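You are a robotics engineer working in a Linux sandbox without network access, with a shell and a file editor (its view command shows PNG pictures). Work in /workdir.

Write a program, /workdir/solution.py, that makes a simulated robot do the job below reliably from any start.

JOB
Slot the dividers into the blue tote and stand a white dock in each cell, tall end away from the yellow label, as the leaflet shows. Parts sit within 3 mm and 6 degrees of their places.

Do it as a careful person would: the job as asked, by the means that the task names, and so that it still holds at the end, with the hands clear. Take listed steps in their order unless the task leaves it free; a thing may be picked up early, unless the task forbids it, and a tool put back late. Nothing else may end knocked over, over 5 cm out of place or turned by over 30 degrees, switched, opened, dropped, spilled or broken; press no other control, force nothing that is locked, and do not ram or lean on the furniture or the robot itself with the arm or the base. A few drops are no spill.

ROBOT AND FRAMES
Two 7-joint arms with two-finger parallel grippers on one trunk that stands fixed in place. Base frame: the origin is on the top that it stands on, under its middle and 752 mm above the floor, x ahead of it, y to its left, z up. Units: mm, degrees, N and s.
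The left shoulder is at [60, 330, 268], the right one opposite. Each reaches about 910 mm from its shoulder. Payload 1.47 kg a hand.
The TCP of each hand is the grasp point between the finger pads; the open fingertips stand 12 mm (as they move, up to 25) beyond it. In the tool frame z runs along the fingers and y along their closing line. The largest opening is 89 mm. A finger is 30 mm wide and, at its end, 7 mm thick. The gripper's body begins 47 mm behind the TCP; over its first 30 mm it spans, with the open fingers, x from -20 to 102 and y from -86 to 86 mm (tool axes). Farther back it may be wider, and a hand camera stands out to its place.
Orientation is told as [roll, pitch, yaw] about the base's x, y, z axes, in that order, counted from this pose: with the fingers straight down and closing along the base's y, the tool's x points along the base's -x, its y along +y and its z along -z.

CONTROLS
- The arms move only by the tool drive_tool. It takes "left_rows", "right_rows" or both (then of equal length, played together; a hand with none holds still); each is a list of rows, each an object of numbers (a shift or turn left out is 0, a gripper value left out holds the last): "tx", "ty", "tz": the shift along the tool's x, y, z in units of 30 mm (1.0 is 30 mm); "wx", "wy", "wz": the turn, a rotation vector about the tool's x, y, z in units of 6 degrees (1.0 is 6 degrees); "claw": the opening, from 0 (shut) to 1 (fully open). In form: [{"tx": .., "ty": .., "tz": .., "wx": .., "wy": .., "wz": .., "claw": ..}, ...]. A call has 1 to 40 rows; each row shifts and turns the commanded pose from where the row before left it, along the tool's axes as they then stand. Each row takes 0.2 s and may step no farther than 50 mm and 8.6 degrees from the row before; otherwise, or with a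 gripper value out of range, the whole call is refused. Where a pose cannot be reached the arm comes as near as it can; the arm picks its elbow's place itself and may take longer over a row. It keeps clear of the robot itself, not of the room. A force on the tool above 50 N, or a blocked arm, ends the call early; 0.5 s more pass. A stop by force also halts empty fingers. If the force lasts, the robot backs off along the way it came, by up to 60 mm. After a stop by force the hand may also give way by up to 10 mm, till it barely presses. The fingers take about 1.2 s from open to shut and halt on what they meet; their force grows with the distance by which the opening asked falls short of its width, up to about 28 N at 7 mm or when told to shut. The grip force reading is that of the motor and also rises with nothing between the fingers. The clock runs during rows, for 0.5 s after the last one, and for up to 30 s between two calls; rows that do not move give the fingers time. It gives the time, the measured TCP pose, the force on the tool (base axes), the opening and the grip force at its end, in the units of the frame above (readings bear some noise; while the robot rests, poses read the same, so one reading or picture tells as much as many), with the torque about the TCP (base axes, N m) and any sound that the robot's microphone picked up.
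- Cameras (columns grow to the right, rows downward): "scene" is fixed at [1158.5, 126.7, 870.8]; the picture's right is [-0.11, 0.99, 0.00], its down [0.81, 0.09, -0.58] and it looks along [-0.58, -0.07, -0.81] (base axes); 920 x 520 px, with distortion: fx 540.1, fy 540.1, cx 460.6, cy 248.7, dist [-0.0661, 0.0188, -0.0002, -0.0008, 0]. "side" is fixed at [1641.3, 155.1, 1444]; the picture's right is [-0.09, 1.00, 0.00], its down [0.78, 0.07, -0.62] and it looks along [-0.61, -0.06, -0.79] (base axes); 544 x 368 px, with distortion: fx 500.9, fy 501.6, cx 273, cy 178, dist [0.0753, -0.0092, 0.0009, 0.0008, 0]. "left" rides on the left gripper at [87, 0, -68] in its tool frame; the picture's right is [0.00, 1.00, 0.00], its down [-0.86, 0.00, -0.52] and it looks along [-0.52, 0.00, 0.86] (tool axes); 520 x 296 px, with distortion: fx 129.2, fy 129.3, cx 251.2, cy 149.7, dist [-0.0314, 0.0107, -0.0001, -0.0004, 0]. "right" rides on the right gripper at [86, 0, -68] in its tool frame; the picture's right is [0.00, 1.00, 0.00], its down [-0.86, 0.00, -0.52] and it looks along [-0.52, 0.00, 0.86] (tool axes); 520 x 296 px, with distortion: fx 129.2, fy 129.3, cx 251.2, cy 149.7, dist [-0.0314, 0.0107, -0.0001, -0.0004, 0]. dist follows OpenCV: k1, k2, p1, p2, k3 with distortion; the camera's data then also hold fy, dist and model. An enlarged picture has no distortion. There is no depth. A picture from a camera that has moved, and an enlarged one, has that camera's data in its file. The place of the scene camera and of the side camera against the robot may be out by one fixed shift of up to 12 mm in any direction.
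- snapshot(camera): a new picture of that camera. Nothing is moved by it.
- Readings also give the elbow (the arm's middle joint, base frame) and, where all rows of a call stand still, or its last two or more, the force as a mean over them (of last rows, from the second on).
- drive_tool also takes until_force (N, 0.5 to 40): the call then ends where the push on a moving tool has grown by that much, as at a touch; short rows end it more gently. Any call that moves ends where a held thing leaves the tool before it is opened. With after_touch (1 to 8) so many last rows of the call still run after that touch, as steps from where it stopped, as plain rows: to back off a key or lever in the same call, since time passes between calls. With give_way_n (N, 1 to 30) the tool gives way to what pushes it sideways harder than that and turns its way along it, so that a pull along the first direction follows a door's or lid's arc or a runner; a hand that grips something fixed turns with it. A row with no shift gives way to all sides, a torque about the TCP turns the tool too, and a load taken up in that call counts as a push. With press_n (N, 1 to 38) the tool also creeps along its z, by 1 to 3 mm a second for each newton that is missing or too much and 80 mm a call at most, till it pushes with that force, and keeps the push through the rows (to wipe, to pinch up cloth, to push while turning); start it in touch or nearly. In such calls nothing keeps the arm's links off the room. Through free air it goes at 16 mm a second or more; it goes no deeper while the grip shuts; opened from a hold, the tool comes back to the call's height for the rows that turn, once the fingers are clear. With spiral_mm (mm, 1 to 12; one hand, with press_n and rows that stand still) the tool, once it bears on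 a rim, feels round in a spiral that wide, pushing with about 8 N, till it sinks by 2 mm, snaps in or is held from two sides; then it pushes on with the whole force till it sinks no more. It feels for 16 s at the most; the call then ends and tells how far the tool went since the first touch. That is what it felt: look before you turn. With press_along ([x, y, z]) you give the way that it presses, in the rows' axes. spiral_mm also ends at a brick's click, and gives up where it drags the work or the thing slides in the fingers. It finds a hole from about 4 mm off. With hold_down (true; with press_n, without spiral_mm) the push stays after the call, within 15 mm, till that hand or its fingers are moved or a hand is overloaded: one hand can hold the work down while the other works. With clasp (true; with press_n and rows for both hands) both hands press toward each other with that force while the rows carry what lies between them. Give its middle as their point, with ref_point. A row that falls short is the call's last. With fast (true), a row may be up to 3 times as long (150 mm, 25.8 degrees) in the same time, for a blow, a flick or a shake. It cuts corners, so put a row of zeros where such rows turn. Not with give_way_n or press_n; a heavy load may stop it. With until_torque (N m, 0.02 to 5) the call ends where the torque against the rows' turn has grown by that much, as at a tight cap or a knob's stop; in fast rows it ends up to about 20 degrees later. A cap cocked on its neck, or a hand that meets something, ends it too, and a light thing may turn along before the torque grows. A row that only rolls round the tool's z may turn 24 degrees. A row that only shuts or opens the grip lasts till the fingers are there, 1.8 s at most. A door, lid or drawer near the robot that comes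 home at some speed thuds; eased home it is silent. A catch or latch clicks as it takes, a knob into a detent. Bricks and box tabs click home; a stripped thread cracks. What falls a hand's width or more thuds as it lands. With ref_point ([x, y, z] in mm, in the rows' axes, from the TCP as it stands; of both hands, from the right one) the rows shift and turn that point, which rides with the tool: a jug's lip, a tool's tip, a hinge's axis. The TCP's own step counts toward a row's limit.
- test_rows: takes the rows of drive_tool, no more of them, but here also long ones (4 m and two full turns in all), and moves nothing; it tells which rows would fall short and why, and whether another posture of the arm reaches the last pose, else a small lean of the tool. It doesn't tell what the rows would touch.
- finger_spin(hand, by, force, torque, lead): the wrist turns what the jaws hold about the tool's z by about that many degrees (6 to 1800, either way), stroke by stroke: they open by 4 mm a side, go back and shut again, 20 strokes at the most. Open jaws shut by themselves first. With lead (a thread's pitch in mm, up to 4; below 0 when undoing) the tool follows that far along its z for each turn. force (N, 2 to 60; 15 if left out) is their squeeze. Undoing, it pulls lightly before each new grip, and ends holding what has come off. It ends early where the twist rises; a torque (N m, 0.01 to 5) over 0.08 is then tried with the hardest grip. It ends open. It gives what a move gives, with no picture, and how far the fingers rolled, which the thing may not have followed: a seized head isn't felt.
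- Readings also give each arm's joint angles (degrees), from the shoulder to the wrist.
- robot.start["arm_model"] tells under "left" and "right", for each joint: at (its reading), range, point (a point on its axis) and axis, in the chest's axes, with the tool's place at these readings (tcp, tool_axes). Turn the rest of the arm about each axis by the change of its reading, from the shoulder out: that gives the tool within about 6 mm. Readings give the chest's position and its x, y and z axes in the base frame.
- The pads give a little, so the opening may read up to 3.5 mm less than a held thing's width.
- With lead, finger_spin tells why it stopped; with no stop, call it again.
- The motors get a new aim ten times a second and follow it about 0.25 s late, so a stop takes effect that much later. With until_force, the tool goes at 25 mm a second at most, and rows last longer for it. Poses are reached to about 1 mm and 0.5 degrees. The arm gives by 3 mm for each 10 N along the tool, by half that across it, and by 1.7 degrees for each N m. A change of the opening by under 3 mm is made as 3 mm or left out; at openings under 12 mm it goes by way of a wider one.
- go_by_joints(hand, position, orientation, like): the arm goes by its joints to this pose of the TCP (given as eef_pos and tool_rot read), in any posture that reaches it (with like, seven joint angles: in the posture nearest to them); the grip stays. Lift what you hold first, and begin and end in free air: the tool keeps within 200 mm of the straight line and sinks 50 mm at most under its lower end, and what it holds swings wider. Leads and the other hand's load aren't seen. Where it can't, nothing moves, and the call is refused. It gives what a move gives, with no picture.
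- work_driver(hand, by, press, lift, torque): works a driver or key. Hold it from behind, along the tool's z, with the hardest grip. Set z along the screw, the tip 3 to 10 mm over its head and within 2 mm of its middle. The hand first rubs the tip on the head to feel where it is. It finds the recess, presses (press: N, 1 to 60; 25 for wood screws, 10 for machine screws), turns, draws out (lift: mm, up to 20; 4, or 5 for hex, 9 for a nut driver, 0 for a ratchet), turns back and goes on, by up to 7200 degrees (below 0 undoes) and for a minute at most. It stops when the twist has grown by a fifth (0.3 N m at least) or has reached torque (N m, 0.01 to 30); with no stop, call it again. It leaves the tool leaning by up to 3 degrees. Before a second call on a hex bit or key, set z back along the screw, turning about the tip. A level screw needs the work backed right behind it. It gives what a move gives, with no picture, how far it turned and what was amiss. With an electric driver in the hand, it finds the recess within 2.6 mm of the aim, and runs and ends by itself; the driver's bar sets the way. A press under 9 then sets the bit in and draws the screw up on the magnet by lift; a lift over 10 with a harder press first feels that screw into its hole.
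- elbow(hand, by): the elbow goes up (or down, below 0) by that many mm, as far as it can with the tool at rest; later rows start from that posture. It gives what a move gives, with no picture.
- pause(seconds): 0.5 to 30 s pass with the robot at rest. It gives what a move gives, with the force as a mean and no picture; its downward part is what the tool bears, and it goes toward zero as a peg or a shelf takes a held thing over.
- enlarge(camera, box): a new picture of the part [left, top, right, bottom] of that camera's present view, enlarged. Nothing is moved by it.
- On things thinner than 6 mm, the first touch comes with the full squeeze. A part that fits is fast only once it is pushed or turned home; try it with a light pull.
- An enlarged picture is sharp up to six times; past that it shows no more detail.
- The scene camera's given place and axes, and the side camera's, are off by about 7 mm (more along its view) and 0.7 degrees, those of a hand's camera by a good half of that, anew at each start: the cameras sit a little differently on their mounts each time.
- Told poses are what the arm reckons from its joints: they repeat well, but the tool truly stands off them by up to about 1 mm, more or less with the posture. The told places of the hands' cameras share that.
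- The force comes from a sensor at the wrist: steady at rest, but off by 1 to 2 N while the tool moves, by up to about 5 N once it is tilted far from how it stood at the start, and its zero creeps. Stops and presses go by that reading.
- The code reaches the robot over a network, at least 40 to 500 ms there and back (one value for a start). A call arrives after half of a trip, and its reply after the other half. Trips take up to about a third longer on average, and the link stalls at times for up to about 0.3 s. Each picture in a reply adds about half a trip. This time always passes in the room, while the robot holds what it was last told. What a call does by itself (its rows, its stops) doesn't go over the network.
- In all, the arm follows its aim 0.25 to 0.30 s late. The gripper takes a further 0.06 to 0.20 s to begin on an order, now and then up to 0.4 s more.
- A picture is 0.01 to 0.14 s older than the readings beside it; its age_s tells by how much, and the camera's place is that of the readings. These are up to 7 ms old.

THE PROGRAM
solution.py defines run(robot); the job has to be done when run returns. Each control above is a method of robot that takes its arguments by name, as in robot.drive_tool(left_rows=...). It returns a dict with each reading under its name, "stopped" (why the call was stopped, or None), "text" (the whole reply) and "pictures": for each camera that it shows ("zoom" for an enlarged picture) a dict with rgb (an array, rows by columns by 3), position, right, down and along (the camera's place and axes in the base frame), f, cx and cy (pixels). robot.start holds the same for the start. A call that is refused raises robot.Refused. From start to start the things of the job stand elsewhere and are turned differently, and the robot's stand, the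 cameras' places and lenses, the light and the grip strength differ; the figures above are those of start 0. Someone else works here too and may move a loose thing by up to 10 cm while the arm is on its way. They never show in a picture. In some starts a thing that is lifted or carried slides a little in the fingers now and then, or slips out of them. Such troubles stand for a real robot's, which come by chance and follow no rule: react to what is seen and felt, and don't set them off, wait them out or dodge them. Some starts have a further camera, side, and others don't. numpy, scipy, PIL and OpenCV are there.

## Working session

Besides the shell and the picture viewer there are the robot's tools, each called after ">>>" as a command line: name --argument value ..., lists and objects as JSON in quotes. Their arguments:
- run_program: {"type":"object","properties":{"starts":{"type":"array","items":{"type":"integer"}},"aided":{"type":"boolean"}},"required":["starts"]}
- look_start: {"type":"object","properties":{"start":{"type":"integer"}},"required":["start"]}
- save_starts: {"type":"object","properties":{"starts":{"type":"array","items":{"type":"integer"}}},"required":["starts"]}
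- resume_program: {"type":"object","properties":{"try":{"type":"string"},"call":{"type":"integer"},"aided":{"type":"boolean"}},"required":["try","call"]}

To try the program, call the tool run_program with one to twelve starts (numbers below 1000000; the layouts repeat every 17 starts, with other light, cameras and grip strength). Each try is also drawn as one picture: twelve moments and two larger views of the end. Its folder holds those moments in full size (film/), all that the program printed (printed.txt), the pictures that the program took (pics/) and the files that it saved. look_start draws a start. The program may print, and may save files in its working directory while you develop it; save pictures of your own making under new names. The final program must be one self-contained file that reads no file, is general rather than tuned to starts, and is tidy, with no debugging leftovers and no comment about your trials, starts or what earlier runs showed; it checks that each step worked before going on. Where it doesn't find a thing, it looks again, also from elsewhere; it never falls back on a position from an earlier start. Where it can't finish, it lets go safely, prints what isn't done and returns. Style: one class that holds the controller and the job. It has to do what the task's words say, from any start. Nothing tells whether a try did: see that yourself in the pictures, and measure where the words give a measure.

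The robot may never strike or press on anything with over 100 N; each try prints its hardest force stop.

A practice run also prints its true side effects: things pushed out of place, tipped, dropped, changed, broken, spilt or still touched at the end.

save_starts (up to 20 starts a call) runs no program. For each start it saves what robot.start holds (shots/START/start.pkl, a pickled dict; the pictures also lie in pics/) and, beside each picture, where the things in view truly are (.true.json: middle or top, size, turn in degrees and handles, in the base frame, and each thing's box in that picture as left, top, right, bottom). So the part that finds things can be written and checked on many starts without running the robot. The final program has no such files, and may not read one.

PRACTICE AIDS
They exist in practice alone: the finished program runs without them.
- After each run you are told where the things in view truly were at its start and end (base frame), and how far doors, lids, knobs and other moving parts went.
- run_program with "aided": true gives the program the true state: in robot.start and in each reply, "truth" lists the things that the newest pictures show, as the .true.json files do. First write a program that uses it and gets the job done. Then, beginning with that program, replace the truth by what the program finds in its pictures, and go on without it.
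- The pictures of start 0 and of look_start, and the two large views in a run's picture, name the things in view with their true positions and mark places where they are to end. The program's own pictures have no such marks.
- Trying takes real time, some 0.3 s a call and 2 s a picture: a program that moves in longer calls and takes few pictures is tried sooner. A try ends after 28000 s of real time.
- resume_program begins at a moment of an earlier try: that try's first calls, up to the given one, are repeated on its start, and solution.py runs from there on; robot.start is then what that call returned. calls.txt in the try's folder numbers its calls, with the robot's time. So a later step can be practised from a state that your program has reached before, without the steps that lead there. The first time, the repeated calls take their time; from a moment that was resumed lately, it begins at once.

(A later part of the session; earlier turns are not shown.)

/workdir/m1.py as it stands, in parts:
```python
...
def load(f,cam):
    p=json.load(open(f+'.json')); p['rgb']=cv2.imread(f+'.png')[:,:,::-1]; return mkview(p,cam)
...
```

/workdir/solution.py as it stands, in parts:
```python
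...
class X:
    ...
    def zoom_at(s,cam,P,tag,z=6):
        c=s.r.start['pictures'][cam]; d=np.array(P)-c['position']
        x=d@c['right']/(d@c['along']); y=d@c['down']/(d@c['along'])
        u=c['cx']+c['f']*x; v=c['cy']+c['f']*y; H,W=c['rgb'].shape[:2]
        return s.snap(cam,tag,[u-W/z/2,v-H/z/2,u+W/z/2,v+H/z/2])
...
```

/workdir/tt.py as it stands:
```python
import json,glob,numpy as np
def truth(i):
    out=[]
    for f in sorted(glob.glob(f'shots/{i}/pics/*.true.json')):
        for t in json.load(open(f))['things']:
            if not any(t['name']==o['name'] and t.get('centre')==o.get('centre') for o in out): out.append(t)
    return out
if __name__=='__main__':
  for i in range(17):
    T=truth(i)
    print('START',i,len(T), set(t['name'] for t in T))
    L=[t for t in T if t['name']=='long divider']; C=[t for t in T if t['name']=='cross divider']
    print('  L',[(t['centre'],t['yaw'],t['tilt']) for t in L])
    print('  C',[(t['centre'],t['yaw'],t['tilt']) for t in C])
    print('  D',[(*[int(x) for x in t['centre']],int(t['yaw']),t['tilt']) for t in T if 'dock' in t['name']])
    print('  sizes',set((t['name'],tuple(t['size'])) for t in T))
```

```bash
cd /workdir
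mkdir -p src && cat > src/a_geom.py <<'E'
"""Fills the blue tote with its dividers and docks, in the order of the leaflet.

Lengths are in mm and angles in degrees; a pose is a 4 x 4 matrix. The tote's frame has its origin on the
mat under the tote's middle, y pointing away from the yellow label and z up.
"""
from itertools import combinations, product
from types import SimpleNamespace

import cv2
import numpy as np
from scipy.ndimage import gaussian_filter1d, map_coordinates
from scipy.optimize import least_squares
from scipy.spatial.transform import Rotation

X, Y, Z = np.eye(3)


# ---------------------------------------------------------------- poses

def unit(vectors):
    return vectors / (np.linalg.norm(vectors, axis=-1, keepdims=True) + 1e-12)


def shift(offset):
    pose = np.eye(4)
    pose[:3, 3] = offset
    return pose


def turn(axis, degrees):
    pose = np.eye(4)
    pose[:3, :3] = cv2.Rodrigues(axis * np.radians(degrees))[0]
    return pose


def motion(steps):
    """The pose, or poses, for steps of [x, y, z, rotation vector]."""
    steps = np.asarray(steps, float)
    poses = np.tile(np.eye(4), steps.shape[:-1] + (1, 1))
    poses[..., :3, :3] = Rotation.from_rotvec(steps[..., 3:], degrees=True).as_matrix()
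    poses[..., :3, 3] = steps[..., :3]
    return poses


def inverse(pose):
    return np.linalg.inv(pose)


def step_between(pose, other):
    """The step, in the axes of pose, that leads to other."""
    relative = inverse(pose) @ other
    return np.r_[relative[:3, 3], Rotation.from_matrix(relative[:3, :3]).as_rotvec(degrees=True)]


def apart(pose, other):
    """The distance and the angle between two poses."""
    step = step_between(pose, other)
    return np.linalg.norm(step[:3]), np.linalg.norm(step[3:])


def placed(poses, points):
    return points @ np.swapaxes(poses[..., :3, :3], -1, -2) + poses[..., None, :3, 3]


def upward(direction):
    """The least turn that makes a direction point up."""
    axis = np.cross(direction, Z)
    return turn(unit(axis) if axis.any() else X, np.degrees(np.arccos(np.clip(direction[2], -1, 1))))


# ---------------------------------------------------------------- shapes

def box(x, y, z):
    return np.array(list(product(x, y, z)), float)


def face_planes(corners):
    """The planes [normal, offset] of a solid whose eight corners are ordered as box orders them."""
    planes = []
    for axis, side in product(range(3), range(2)):
        face = corners.reshape(2, 2, 2, 3).take(side, axis).reshape(4, 3)
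        normal = unit(np.cross(face[3] - face[0], face[2] - face[1]))
        normal *= np.sign(normal @ (face.mean(0) - corners.mean(0)))
        planes.append(np.r_[normal, -normal @ face.mean(0)])
    return np.array(planes)


def edge(start, end, spacing, normal, outward, other_normal=0 * Z, other_outward=0 * Z):
    """Samples of an edge: point, direction and, for both its faces, the normal and the way off that face."""
    start, end = np.array(start, float), np.array(end, float)
    points = np.linspace(start, end, max(2, round(np.linalg.norm(end - start) / spacing) + 1))
    return [[point, unit(end - start), normal, outward, other_normal, other_outward] for point in points]


def solid_edges(corners, spacing, trim):
    """Samples of the twelve edges of a solid, kept trim away from its rounded corners."""
    normals, samples = face_planes(corners)[:, :3], []
    for (first, second), i, j in product(combinations(range(3), 2), range(2), range(2)):
        start, end = corners.reshape(2, 2, 2, 3).take(j, second).take(i, first)
        inset = unit(end - start) * min(trim, 0.4 * np.linalg.norm(end - start))
        a, b = normals[2 * first + i], normals[2 * second + j]
        samples += edge(start + inset, end - inset, spacing, a, unit(b - a * (a @ b)), b, unit(a - b * (a @ b)))
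    return samples


def shape(name, colour, corners, edges):
    return SimpleNamespace(name=name, colour=colour, corners=corners, planes=face_planes(corners),
                           edges=np.array(edges))


def dock_shape():
    """A tapered block about its middle, with a pocket in its sloping top at the tall end, +y."""
    corners = np.array([[side * x, y, z] for side in (-1, 1) for x, y, z in
                        ((22, -33, -23), (16, -28.3, 14.6), (22, 33, -23), (16, 30.2, 23))])
    edges = [sample for sample in solid_edges(corners, 4, 5) if abs(sample[1][2]) < 0.5]
    for x, y, z in corners[1::2]:
        side, end = np.sign(x) * X, np.sign(y) * Y
        edges += edge(20.3 * side + 31.5 * end - 18 * Z, [x, y, z - 3] - side - end, 8,
                      side + 0.15 * Z, end, end + 0.1 * Z, side)
    edges += edge((-6.2, 6, 18.5), (-6.2, 20, 21), 2.5, Z, X) + edge((9.4, 6, 18.5), (9.4, 20, 21), 2.5, Z, -X)
    edges += edge((-3.5, 3, 18), (7, 3, 18), 2.5, Z, Y) + edge((-3.5, 23.2, 21.6), (7, 23.2, 21.6), 2.5, Z, -Y)
    return shape("dock", "white", corners, edges)


def divider_shape(name, length, notches, notch_side):
    """A strip about its middle, x along it and z toward the edge that ends on top."""
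    corners = box((-length / 2, length / 2), (-1.2, 1.2), (-17, 17))
    edges = solid_edges(corners, 5, 3)
    for x, side, face in product(notches, (-1, 1), (-1, 1)):
        foot = (x + 1.8 * side) * X + 1.2 * face * Y
        edges += edge(foot + 2 * notch_side * Z, foot + 14 * notch_side * Z, 3, face * Y, -side * X)
    return shape(name, "tan", corners, edges)


def tote_shape():
    """The tote, known by the outer and the inner edge of its rim."""
    edges = []
    for out, along, half in ((X, Y, 105.1), (-X, Y, 105.1), (Y, X, 112.3), (-Y, X, 112.3)):
        outer, inner = half * out + RIM * Z, (half - 3.45) * out + (RIM - 1.2) * Z
        edges += edge(outer - 94 * along, outer + 94 * along, 6, Z, out)
        edges += edge(inner - 94 * along, inner + 94 * along, 6, -out - 0.15 * Z, -out - Z)
    return shape("tote", "blue", box((-105.1, 105.1), (-112.3, 112.3), (0, RIM)), edges)


def leaflet_shape():
    """The leaning board about the middle of its foot."""
    corners = placed(turn(X, -29.5), box((-209, 209), (0, 3), (0, 303)))
    return shape("leaflet", "white", corners, solid_edges(corners, 12, 5))


RIM, FLOOR, TABLE = 39.4, 4.0, -9.0
COLUMN, ROW = 51.4, 73.4
DOCK, TOTE, LEAFLET = dock_shape(), tote_shape(), leaflet_shape()
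LONG = divider_shape("long divider", 216.6, (-ROW / 2, ROW / 2), 1)
CROSS = divider_shape("cross divider", 202.0, (-COLUMN, 0, COLUMN), -1)


def resting(kind, face):
    """The pose in which a shape lies on that face, on the plane z = 0."""
    return shift(-kind.planes[face, 3] * Z) @ upward(-kind.planes[face, :3])


def clearances(balls, solids):
    """The gap between each ball [x, y, z, radius] and each solid, given by its six planes."""
    heights = np.einsum("bi,spi->bsp", balls[:, :3], solids[..., :3]) + solids[..., 3]
    return np.linalg.norm(np.maximum(heights, 0), axis=2) + np.minimum(heights.max(2), 0) - balls[:, 3:]


E
cat > src/b_vision.py <<'E'
# ---------------------------------------------------------------- pictures

def make_view(picture, camera, mount, balls):
    """A picture with its lens, its told and its corrected pose, and the robot's balls at that moment."""
    told = shift(picture["position"])
    told[:3, :3] = Rotation.from_matrix(np.c_[picture["right"], picture["down"], picture["along"]]).as_matrix()
    return SimpleNamespace(
        camera=camera, rgb=np.asarray(picture["rgb"], np.float32), told=told, pose=told @ motion(mount),
        focal=np.array([picture["f"], picture.get("fy", picture["f"])]), dist=picture.get("dist"),
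        centre=np.array([picture["cx"], picture["cy"]]) - 0.5, balls=balls, cache={})


def project(view, points):
    local = (points - view.pose[:3, 3]) @ view.pose[:3, :3]
    flat = np.clip(local[..., :2] / np.maximum(local[..., 2:], 1e-3), -5, 5)
    if view.dist is not None:
        k1, k2, p1, p2, k3 = view.dist
        square = (flat ** 2).sum(-1, keepdims=True)
        gain = 1 + square * (k1 + square * (k2 + square * k3)) + 2 * (flat @ [p2, p1])[..., None]
        flat = flat * gain + square * [p2, p1]
    return flat * view.focal + view.centre


def sample(image, pixels):
    """The image's values at an array of pixels with two leading axes; zero outside it."""
    return cv2.remap(image, pixels.astype(np.float32), None, cv2.INTER_LINEAR)


def channel(view, colour):
    """An image in which things of that colour are bright."""
    if colour not in view.cache:
        red, green, blue = np.moveaxis(view.rgb, 2, 0)
        view.cache[colour] = {
            "white": lambda: view.rgb.mean(2) - 0.6 * np.abs(cv2.GaussianBlur(red - blue, (0, 0), 0.7)),
            "blue": lambda: blue - red,
            "tan": lambda: 200 * np.maximum(red - blue, 0) / (red + blue + 20),
            "yellow": lambda: 200 * (green - blue - 2 * np.abs(red - green)) / (green + blue + 20),
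            "black": lambda: -blue}[colour]()
    return view.cache[colour]


def falls(image, blur):
    """For each pixel the way in which the image falls; its length nears 1 on a clear edge."""
    smooth = cv2.GaussianBlur(image, (0, 0), blur)
    slope = -np.dstack(np.gradient(smooth)[::-1]) * np.hypot(blur, 1)
    return slope / (np.linalg.norm(slope, axis=2, keepdims=True) + 4)


def in_sight(view, points, solids):
    """Which points lie in the picture, with neither the robot nor one of the solids in front of them."""
    eye, pixels = view.pose[:3, 3], project(view, points)
    seen = ((pixels > 3) & (pixels < np.array(view.rgb.shape[1::-1]) - 4)).all(1)
    depths, rays = np.linalg.norm(points - eye, axis=1), unit(points - eye)
    balls = view.balls[np.linalg.norm(view.balls[:, :3] - eye, axis=1) > view.balls[:, 3] + 12]
    along = rays @ (balls[:, :3] - eye).T
    across = ((balls[:, :3] - eye) ** 2).sum(1) - along ** 2
    seen &= ~((across < balls[:, 3] ** 2) & (along > 0) & (along < depths[:, None])).any(1)
    if len(solids):
        rates = np.einsum("ri,spi->rsp", rays, solids[..., :3]) + 1e-9
        crossings = -(solids[..., :3] @ eye + solids[..., 3]) / rates
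        enter, leave = np.where(rates < 0, crossings, 0).max(2), np.where(rates > 0, crossings, 1e9).min(2)
        seen &= ~((enter < leave) & (enter < depths[:, None] - 4)).any(1)
    return seen


def outline(kind, pose, view, solids):
    """The shape's edge samples that show in the view, with the ways in which the picture falls across them."""
    points, tangents, normal, outward, other_normal, other_outward = np.moveaxis(kind.edges, 1, 0)
    to_eye = unit(placed(inverse(pose), view.pose[None, :3, 3]) - points)
    first, second = (normal * to_eye).sum(1) > 0, (other_normal * to_eye).sum(1) > 0
    lighter = (normal - other_normal) @ pose[2, :3]
    outward = np.where((first & (~second | (lighter > 0)))[:, None], outward, other_outward)
    shown = (first ^ second) | (first & second & (np.abs(lighter) > 0.5) & (kind.colour == "white"))
    shown[shown] = in_sight(view, placed(pose, points[shown]), solids)
    points, tangents, outward = points[shown], tangents[shown], outward[shown]
    pixels, ahead, beyond = project(view, placed(pose, np.array([points, points + tangents, points + outward])))
    across = unit(ahead - pixels) @ [[0, 1], [-1, 0]]
    across *= np.sign(((beyond - pixels) * across).sum(1))[:, None]
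    scale = view.focal[0] / np.linalg.norm(pose[:3, 3] - view.pose[:3, 3])
    return SimpleNamespace(view=view, points=points, pixels=pixels, across=across, scale=scale)


def outlines(kind, pose, views, solids):
    return [line for line in (outline(kind, pose, view, solids) for view in views) if len(line.points) > 3]


def agreement(kind, poses, lines, blur):
    """How well the outlines lie on edges of the pictures (up to 1) for each pose, at a blur in mm."""
    total, count = np.zeros(len(poses)), 10
    for line in lines:
        key = kind.colour, 2 ** int(np.clip(np.round(np.log2(blur * line.scale)), 0, 3))
        if key not in line.view.cache:
            line.view.cache[key] = falls(channel(line.view, kind.colour), key[1]).astype(np.float32)
        found = sample(line.view.cache[key], project(line.view, placed(poses, line.points)))
        total += np.einsum("pei,ei->p", found, line.across)
        count += len(line.points)
    return total / count


def score(kind, pose, views, solids):
    return agreement(kind, pose[None], outlines(kind, pose, views, solids), 0.7)[0]


def search(kind, pose, spread, views, solids, rounds=7, count=250):
    """Narrows a cloud of poses, spread so widely in the shape's own axes, down on the pictures' edges."""
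    random = np.random.default_rng(0)
    mean, scatter = np.zeros(6), np.diag(np.square(spread) + 1e-6)
    for index in range(rounds):
        if index % 2 == 0:
            lines = outlines(kind, pose @ motion(mean), views, solids)
        steps = np.vstack([mean, random.multivariate_normal(mean, scatter, count)])
        blur = max(0.7, 0.5 * np.median(spread[:3]) * 0.65 ** index)
        best = steps[np.argsort(-agreement(kind, pose @ motion(steps), lines, blur))[:count // 16]]
        mean, scatter = best[:count // 40].mean(0), 0.8 * np.cov(best.T) + 0.15 * scatter
    return pose @ motion(mean)


def edge_pixels(kind, line, reach):
    """The outline's samples that have a clear edge within reach pixels, moved on to that edge."""
    offsets = np.arange(-reach - 2, reach + 2.1, 0.25)
    sideways = np.arange(-2, 3)[:, None] * (line.across @ [[0, 1], [-1, 0]])[:, None, None]
    grid = line.pixels[:, None, None] + offsets[:, None, None] * line.across[:, None, None] + sideways
    profiles = map_coordinates(channel(line.view, kind.colour), [grid[..., 1], grid[..., 0]], order=1, mode="nearest")
    slopes = -4 * gaussian_filter1d(profiles.mean(2), 2.5, axis=1, order=1)
    peaks = slopes[:, 8:-8].argmax(1) + 8
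    before, top, after = (slopes[np.arange(len(peaks)), peaks + k] for k in (-1, 0, 1))
    clear = (top > 2.5) & (top > before) & (top > after)
    moves = offsets[peaks] + 0.125 * (before - after) / np.minimum(before - 2 * top + after, -1e-9)
    return SimpleNamespace(view=line.view, points=line.points[clear], across=line.across[clear], scale=line.scale,
                           pixels=(line.pixels + moves[:, None] * line.across)[clear])


def misses(line, pose):
    return ((project(line.view, placed(pose, line.points)) - line.pixels) * line.across).sum(1)


def polish(kind, pose, spread, views, solids, prior=None):
    """Fits a pose that is nearly right to the edges; it is held to prior within spread."""
    prior = pose if prior is None else prior
    step = step_between(prior, pose)
    for reach in (2.0, 1.0):
        lines = [edge_pixels(kind, line, max(1.5, reach * line.scale))
                 for line in outlines(kind, prior @ motion(step), views, solids)]

        def residuals(trial):
            errors = [misses(line, prior @ motion(trial)) / max(1.0, 0.6 * line.scale) for line in lines]
            return np.concatenate([soften(error) for error in errors] + [trial / np.maximum(spread, 0.01)])

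        step = least_squares(residuals, step, max_nfev=12).x
    return prior @ motion(step)


def soften(errors):
    """Errors that grow only slowly beyond 1, so that stray edges count for little."""
    return np.sign(errors) * np.sqrt(np.log1p(errors ** 2))


def match(kind, rest, view, frame, half_size, count):
    """The likeliest poses of a shape that rests so on the frame's plane, found by its top face in one view."""
    pitch, radius = 2.0, int(np.abs(kind.corners[:, :2]).max() * 0.75) + 4
    points, _, normal, outward, other_normal, other_outward = np.moveaxis(kind.edges, 1, 0)
    first, second = normal @ rest[2, :3] > 0.8, other_normal @ rest[2, :3] > 0.8
    points = placed(rest, np.vstack([points[first], points[second]]))
    outward = np.vstack([outward[first], other_outward[second]]) @ rest[:3, :3].T
    xs, ys = (np.arange(-half, half, pitch) for half in half_size)
    grid = np.dstack([*np.meshgrid(xs, ys), np.full((len(ys), len(xs)), points[:, 2].mean())])
    scale = view.focal[0] / np.linalg.norm(frame[:3, 3] - view.pose[:3, 3])
    smooth = cv2.GaussianBlur(channel(view, kind.colour), (0, 0), max(0.3, 0.7 * scale))
    slopes = cv2.split(falls(sample(smooth, project(view, placed(frame, grid))), 1.0).astype(np.float32))
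    best, best_yaw = np.zeros(grid.shape[:2], np.float32), np.zeros(grid.shape[:2])
    for yaw in np.linspace(0, 360, 3 * radius // 2, endpoint=False):
        kernel = np.zeros((2 * radius + 1, 2 * radius + 1, 2), np.float32)
        cells = np.round(placed(turn(Z, yaw), points)[:, :2] / pitch).astype(int) + radius
        np.add.at(kernel, (cells[:, 1], cells[:, 0]), placed(turn(Z, yaw), outward)[:, :2] / len(points))
        fit = sum(cv2.filter2D(slope, -1, part) for slope, part in zip(slopes, cv2.split(kernel)))
        best_yaw[fit > best] = yaw
        best = np.maximum(best, fit)
    peaks = np.argwhere((best == cv2.dilate(best, np.ones((radius, radius)))) & (best > 0.25))
    peaks = sorted(map(tuple, peaks), key=lambda peak: -best[peak])[:count]
    return [(best[i, j], frame @ shift([xs[j], ys[i], 0]) @ turn(Z, best_yaw[i, j]) @ rest) for i, j in peaks]


E
cat src/a_geom.py src/b_vision.py > core.py; cat > t1.py <<'E'
from core import *
import pickle,time,glob,sys
from tt import truth
np.set_printoptions(precision=1,suppress=True,linewidth=200)
NOB=np.zeros((0,4)); NOS=np.zeros((0,6,4))
def true_tote(T):
    a=np.mean([t['centre'] for t in T[:2]],0); b=np.mean([t['centre'] for t in T[3:5]],0)
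    return shift((a+b)/2)@turn(Z,np.degrees(np.arctan2(*(b-a)[1::-1])))@shift([0,-83,-17])
def yaw(T): return np.degrees(np.arctan2(T[1,0],T[0,0]))
if __name__=='__main__':
  out={}
  for i in range(17):
    st=pickle.load(open(f'shots/{i}/start.pkl','rb')); T=truth(i); F=true_tote(T); t0=time.time()
    v=make_view(st['pictures']['scene'],'scene',np.zeros(6),NOB)
    c=match(TOTE,np.eye(4),v,shift([550,0,3]),(450,650),2)
    P=c[0][1]; P=min((P@turn(Z,a) for a in (0,90,180,270)),key=lambda p:apart(p,F)[1])
    P=search(TOTE,P,[3,3,3,.3,.3,1.5],[v],NOS); P=polish(TOTE,P,[5,5,5,.5,.5,2],[v],NOS); t1=time.time()
    s0=score(TOTE,P,[v],NOS); e=step_between(F,P); v.pose=F@inverse(P)@v.pose
    Lf=F@shift([14,198,TABLE])@turn(Z,2); Lf=search(LEAFLET,Lf,[20,20,2,1,.3,4],[v],NOS,10)
    D=match(DOCK,resting(DOCK,4),v,F,(480,280),14)
    known=[np.array(t['centre']) for t in T[5:]]
    d=[min(np.linalg.norm(p[:2,3]-k[:2]) for k in known) for s,p in D]
    new=[(s,p) for (s,p),x in zip(D,d) if x>20]
    print(i,'tote %.2f %.2f %.2f'%(c[0][0],c[1][0] if len(c)>1 else 0,s0),'leaf',step_between(F,Lf)[[0,1,2,3,5]],'%.2f'%score(LEAFLET,Lf,[v],NOS),'docks',sum(x<20 for x in d),'min %.2f'%min(s for (s,p),x in zip(D,d) if x<20),[round(float(s),2) for s,p in new],new[0][1][:2,3],round(yaw(new[0][1])),'%.1f %.1f'%(t1-t0,time.time()-t1))
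    out[i]=dict(F=F,docks=[shift(t['centre'])@turn(Z,t['yaw']) for t in T[5:]]+[new[0][1]],leaf=Lf)
  pickle.dump(out,open('layouts.pkl','wb'))
E
python3 t1.py
```

```text
0 tote 0.68 0.44 0.53 leaf [ 10.3 206.3  -1.9  -0.3   6.1] 0.74 docks 11 min 0.72 [0.8, 0.53, 0.52] [798.6 333. ] 38 2.2 0.5
1 tote 0.69 0.48 0.51 leaf [ 21.4 218.8 -16.    0.7   6.3] 0.54 docks 11 min 0.58 [0.86, 0.59, 0.58] [636.3 570.1] 96 2.2 0.5
2 tote 0.66 0.41 0.57 leaf [-18.6 214.2  -9.1  -0.2   1. ] 0.82 docks 11 min 0.69 [0.79, 0.6, 0.52] [794.3 505.3] 72 2.2 0.5
3 tote 0.77 0.43 0.60 leaf [  6.5 202.6  -7.9  -0.9   1.9] 0.69 docks 11 min 0.69 [0.72, 0.48, 0.47] [ 852. -203.] 60 2.2 0.5
4 tote 0.73 0.43 0.57 leaf [ 59.2 208.3  -4.    0.5  -5.4] 0.77 docks 11 min 0.68 [0.79, 0.53, 0.52] [771.2 456.7] 50 2.2 0.5
5 tote 0.72 0.47 0.57 leaf [ 27.1 208.1  -6.6  -2.2  -8.1] 0.38 docks 11 min 0.64 [0.81, 0.48, 0.47] [915.4 261. ] -73 2.1 0.5
6 tote 0.79 0.43 0.60 leaf [ 36.1 196.8  -5.4   0.2  -0.7] 0.82 docks 11 min 0.74 [0.85, 0.53, 0.51] [808.1 382.6] 153 2.0 0.5
7 tote 0.72 0.41 0.59 leaf [ 37.8 198.9  -5.3   0.8   4.3] 0.77 docks 11 min 0.73 [0.81, 0.53, 0.5] [780.1 499.7] 50 2.0 0.5
8 tote 0.82 0.49 0.59 leaf [ 49.1 211.4   0.1   0.1  -9.9] 0.79 docks 8 min 0.51 [0.55, 0.53, 0.51, 0.48, 0.48, 0.48] [508.4 428.3] 177 2.1 0.5
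9 tote 0.58 0.52 0.46 leaf [-17.3 201.7  -0.1   0.8   5.2] 0.53 docks 11 min 0.51 [0.81, 0.51, 0.49] [539.  386.9] -125 1.9 0.5
10 tote 0.73 0.45 0.61 leaf [ 66.6 205.4  -1.9  -0.8   7.3] 0.69 docks 11 min 0.75 [0.84, 0.59, 0.51] [736.4 415.5] 41 2.0 0.5
11 tote 0.76 0.37 0.57 leaf [ 65.8 212.9  -8.1  -1.   -3. ] 0.69 docks 11 min 0.57 [0.83, 0.49, 0.48] [820.  457.3] 56 2.0 0.5
12 tote 0.69 0.43 0.51 leaf [ 69.2 192.1  -4.3   0.    2.3] 0.71 docks 11 min 0.62 [0.79, 0.51, 0.5] [787.  441.8] 45 2.0 0.5
13 tote 0.77 0.36 0.60 leaf [  7.1 208.6  -8.1   0.1   0.9] 0.69 docks 11 min 0.66 [0.79, 0.51, 0.48] [649.  572.7] 162 2.0 0.5
14 tote 0.73 0.37 0.59 leaf [ 16.6 211.6  -5.9  -0.5   5.8] 0.83 docks 11 min 0.63 [0.81, 0.49, 0.49] [756.  524.3] 50 2.0 0.5
15 tote 0.79 0.38 0.58 leaf [ -5.4 199.3 -10.4  -1.3  -1.4] 0.68 docks 11 min 0.57 [0.59, 0.48, 0.45] [688.6 536.7] 68 2.1 0.5
16 tote 0.70 0.42 0.33 leaf [  7.2 208.8  -6.7   0.2   3.6] 0.58 docks 11 min 0.52 [0.7, 0.49, 0.49] [500.1 463.1] -163 2.1 0.5
```

```bash
cd /workdir && ls && cat src/a_geom.py
```

```text
base0.py
cal0.py
cal3.npy
core.py
kin0.py
layouts.pkl
lib0.py
lm.py
m1.py
m2.py
m3.py
mont.py
pics
runs
shots
solution.py
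src
start0
t1.py
tt.py
v
vis0.py
"""Fills the blue tote with its dividers and docks, in the order of the leaflet.

Lengths are in mm and angles in degrees; a pose is a 4 x 4 matrix. The tote's frame has its origin on the
mat under the tote's middle, y pointing away from the yellow label and z up.
"""
from itertools import combinations, product
from types import SimpleNamespace

import cv2
import numpy as np
from scipy.ndimage import gaussian_filter1d, map_coordinates
from scipy.optimize import least_squares
from scipy.spatial.transform import Rotation

X, Y, Z = np.eye(3)


# ---------------------------------------------------------------- poses

def unit(vectors):
    return vectors / (np.linalg.norm(vectors, axis=-1, keepdims=True) + 1e-12)


def shift(offset):
    pose = np.eye(4)
    pose[:3, 3] = offset
    return pose


def turn(axis, degrees):
    pose = np.eye(4)
    pose[:3, :3] = cv2.Rodrigues(axis * np.radians(degrees))[0]
    return pose


def motion(steps):
    """The pose, or poses, for steps of [x, y, z, rotation vector]."""
    steps = np.asarray(steps, float)
    poses = np.tile(np.eye(4), steps.shape[:-1] + (1, 1))
    poses[..., :3, :3] = Rotation.from_rotvec(steps[..., 3:], degrees=True).as_matrix()
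    poses[..., :3, 3] = steps[..., :3]
    return poses


def inverse(pose):
    return np.linalg.inv(pose)


def step_between(pose, other):
    """The step, in the axes of pose, that leads to other."""
    relative = inverse(pose) @ other
    return np.r_[relative[:3, 3], Rotation.from_matrix(relative[:3, :3]).as_rotvec(degrees=True)]


def apart(pose, other):
    """The distance and the angle between two poses."""
    step = step_between(pose, other)
    return np.linalg.norm(step[:3]), np.linalg.norm(step[3:])


def placed(poses, points):
    return points @ np.swapaxes(poses[..., :3, :3], -1, -2) + poses[..., None, :3, 3]


def upward(direction):
    """The least turn that makes a direction point up."""
    axis = np.cross(direction, Z)
    return turn(unit(axis) if axis.any() else X, np.degrees(np.arccos(np.clip(direction[2], -1, 1))))


# ---------------------------------------------------------------- shapes

def box(x, y, z):
    return np.array(list(product(x, y, z)), float)


def face_planes(corners):
    """The planes [normal, offset] of a solid whose eight corners are ordered as box orders them."""
    planes = []
    for axis, side in product(range(3), range(2)):
        face = corners.reshape(2, 2, 2, 3).take(side, axis).reshape(4, 3)
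        normal = unit(np.cross(face[3] - face[0], face[2] - face[1]))
        normal *= np.sign(normal @ (face.mean(0) - corners.mean(0)))
        planes.append(np.r_[normal, -normal @ face.mean(0)])
    return np.array(planes)


def edge(start, end, spacing, normal, outward, other_normal=0 * Z, other_outward=0 * Z):
    """Samples of an edge: point, direction and, for both its faces, the normal and the way off that face."""
    start, end = np.array(start, float), np.array(end, float)
    points = np.linspace(start, end, max(2, round(np.linalg.norm(end - start) / spacing) + 1))
    return [[point, unit(end - start), normal, outward, other_normal, other_outward] for point in points]


def solid_edges(corners, spacing, trim):
    """Samples of the twelve edges of a solid, kept trim away from its rounded corners."""
    normals, samples = face_planes(corners)[:, :3], []
    for (first, second), i, j in product(combinations(range(3), 2), range(2), range(2)):
        start, end = corners.reshape(2, 2, 2, 3).take(j, second).take(i, first)
        inset = unit(end - start) * min(trim, 0.4 * np.linalg.norm(end - start))
        a, b = normals[2 * first + i], normals[2 * second + j]
        samples += edge(start + inset, end - inset, spacing, a, unit(b - a * (a @ b)), b, unit(a - b * (a @ b)))
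    return samples


def shape(name, colour, corners, edges):
    return SimpleNamespace(name=name, colour=colour, corners=corners, planes=face_planes(corners),
                           edges=np.array(edges))


def dock_shape():
    """A tapered block about its middle, with a pocket in its sloping top at the tall end, +y."""
    corners = np.array([[side * x, y, z] for side in (-1, 1) for x, y, z in
                        ((22, -33, -23), (16, -28.3, 14.6), (22, 33, -23), (16, 30.2, 23))])
    edges = [sample for sample in solid_edges(corners, 4, 5) if abs(sample[1][2]) < 0.5]
    for x, y, z in corners[1::2]:
        side, end = np.sign(x) * X, np.sign(y) * Y
        edges += edge(20.3 * side + 31.5 * end - 18 * Z, [x, y, z - 3] - side - end, 8,
                      side + 0.15 * Z, end, end + 0.1 * Z, side)
    edges += edge((-6.2, 6, 18.5), (-6.2, 20, 21), 2.5, Z, X) + edge((9.4, 6, 18.5), (9.4, 20, 21), 2.5, Z, -X)
    edges += edge((-3.5, 3, 18), (7, 3, 18), 2.5, Z, Y) + edge((-3.5, 23.2, 21.6), (7, 23.2, 21.6), 2.5, Z, -Y)
    return shape("dock", "white", corners, edges)


def divider_shape(name, length, notches, notch_side):
    """A strip about its middle, x along it and z toward the edge that ends on top."""
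    corners = box((-length / 2, length / 2), (-1.2, 1.2), (-17, 17))
    edges = solid_edges(corners, 5, 3)
    for x, side, face in product(notches, (-1, 1), (-1, 1)):
        foot = (x + 1.8 * side) * X + 1.2 * face * Y
        edges += edge(foot + 2 * notch_side * Z, foot + 14 * notch_side * Z, 3, face * Y, -side * X)
    return shape(name, "tan", corners, edges)


def tote_shape():
    """The tote, known by the outer and the inner edge of its rim."""
    edges = []
    for out, along, half in ((X, Y, 105.1), (-X, Y, 105.1), (Y, X, 112.3), (-Y, X, 112.3)):
        outer, inner = half * out + RIM * Z, (half - 3.45) * out + (RIM - 1.2) * Z
        edges += edge(outer - 94 * along, outer + 94 * along, 6, Z, out)
        edges += edge(inner - 94 * along, inner + 94 * along, 6, -out - 0.15 * Z, -out - Z)
    return shape("tote", "blue", box((-105.1, 105.1), (-112.3, 112.3), (0, RIM)), edges)


def leaflet_shape():
    """The leaning board about the middle of its foot."""
    corners = placed(turn(X, -29.5), box((-209, 209), (0, 3), (0, 303)))
    return shape("leaflet", "white", corners, solid_edges(corners, 12, 5))


RIM, FLOOR, TABLE = 39.4, 4.0, -9.0
COLUMN, ROW = 51.4, 73.4
DOCK, TOTE, LEAFLET = dock_shape(), tote_shape(), leaflet_shape()
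LONG = divider_shape("long divider", 216.6, (-ROW / 2, ROW / 2), 1)
CROSS = divider_shape("cross divider", 202.0, (-COLUMN, 0, COLUMN), -1)


def resting(kind, face):
    """The pose in which a shape lies on that face, on the plane z = 0."""
    return shift(-kind.planes[face, 3] * Z) @ upward(-kind.planes[face, :3])


def clearances(balls, solids):
    """The gap between each ball [x, y, z, radius] and each solid, given by its six planes."""
    heights = np.einsum("bi,spi->bsp", balls[:, :3], solids[..., :3]) + solids[..., 3]
    return np.linalg.norm(np.maximum(heights, 0), axis=2) + np.minimum(heights.max(2), 0) - balls[:, 3:]
```

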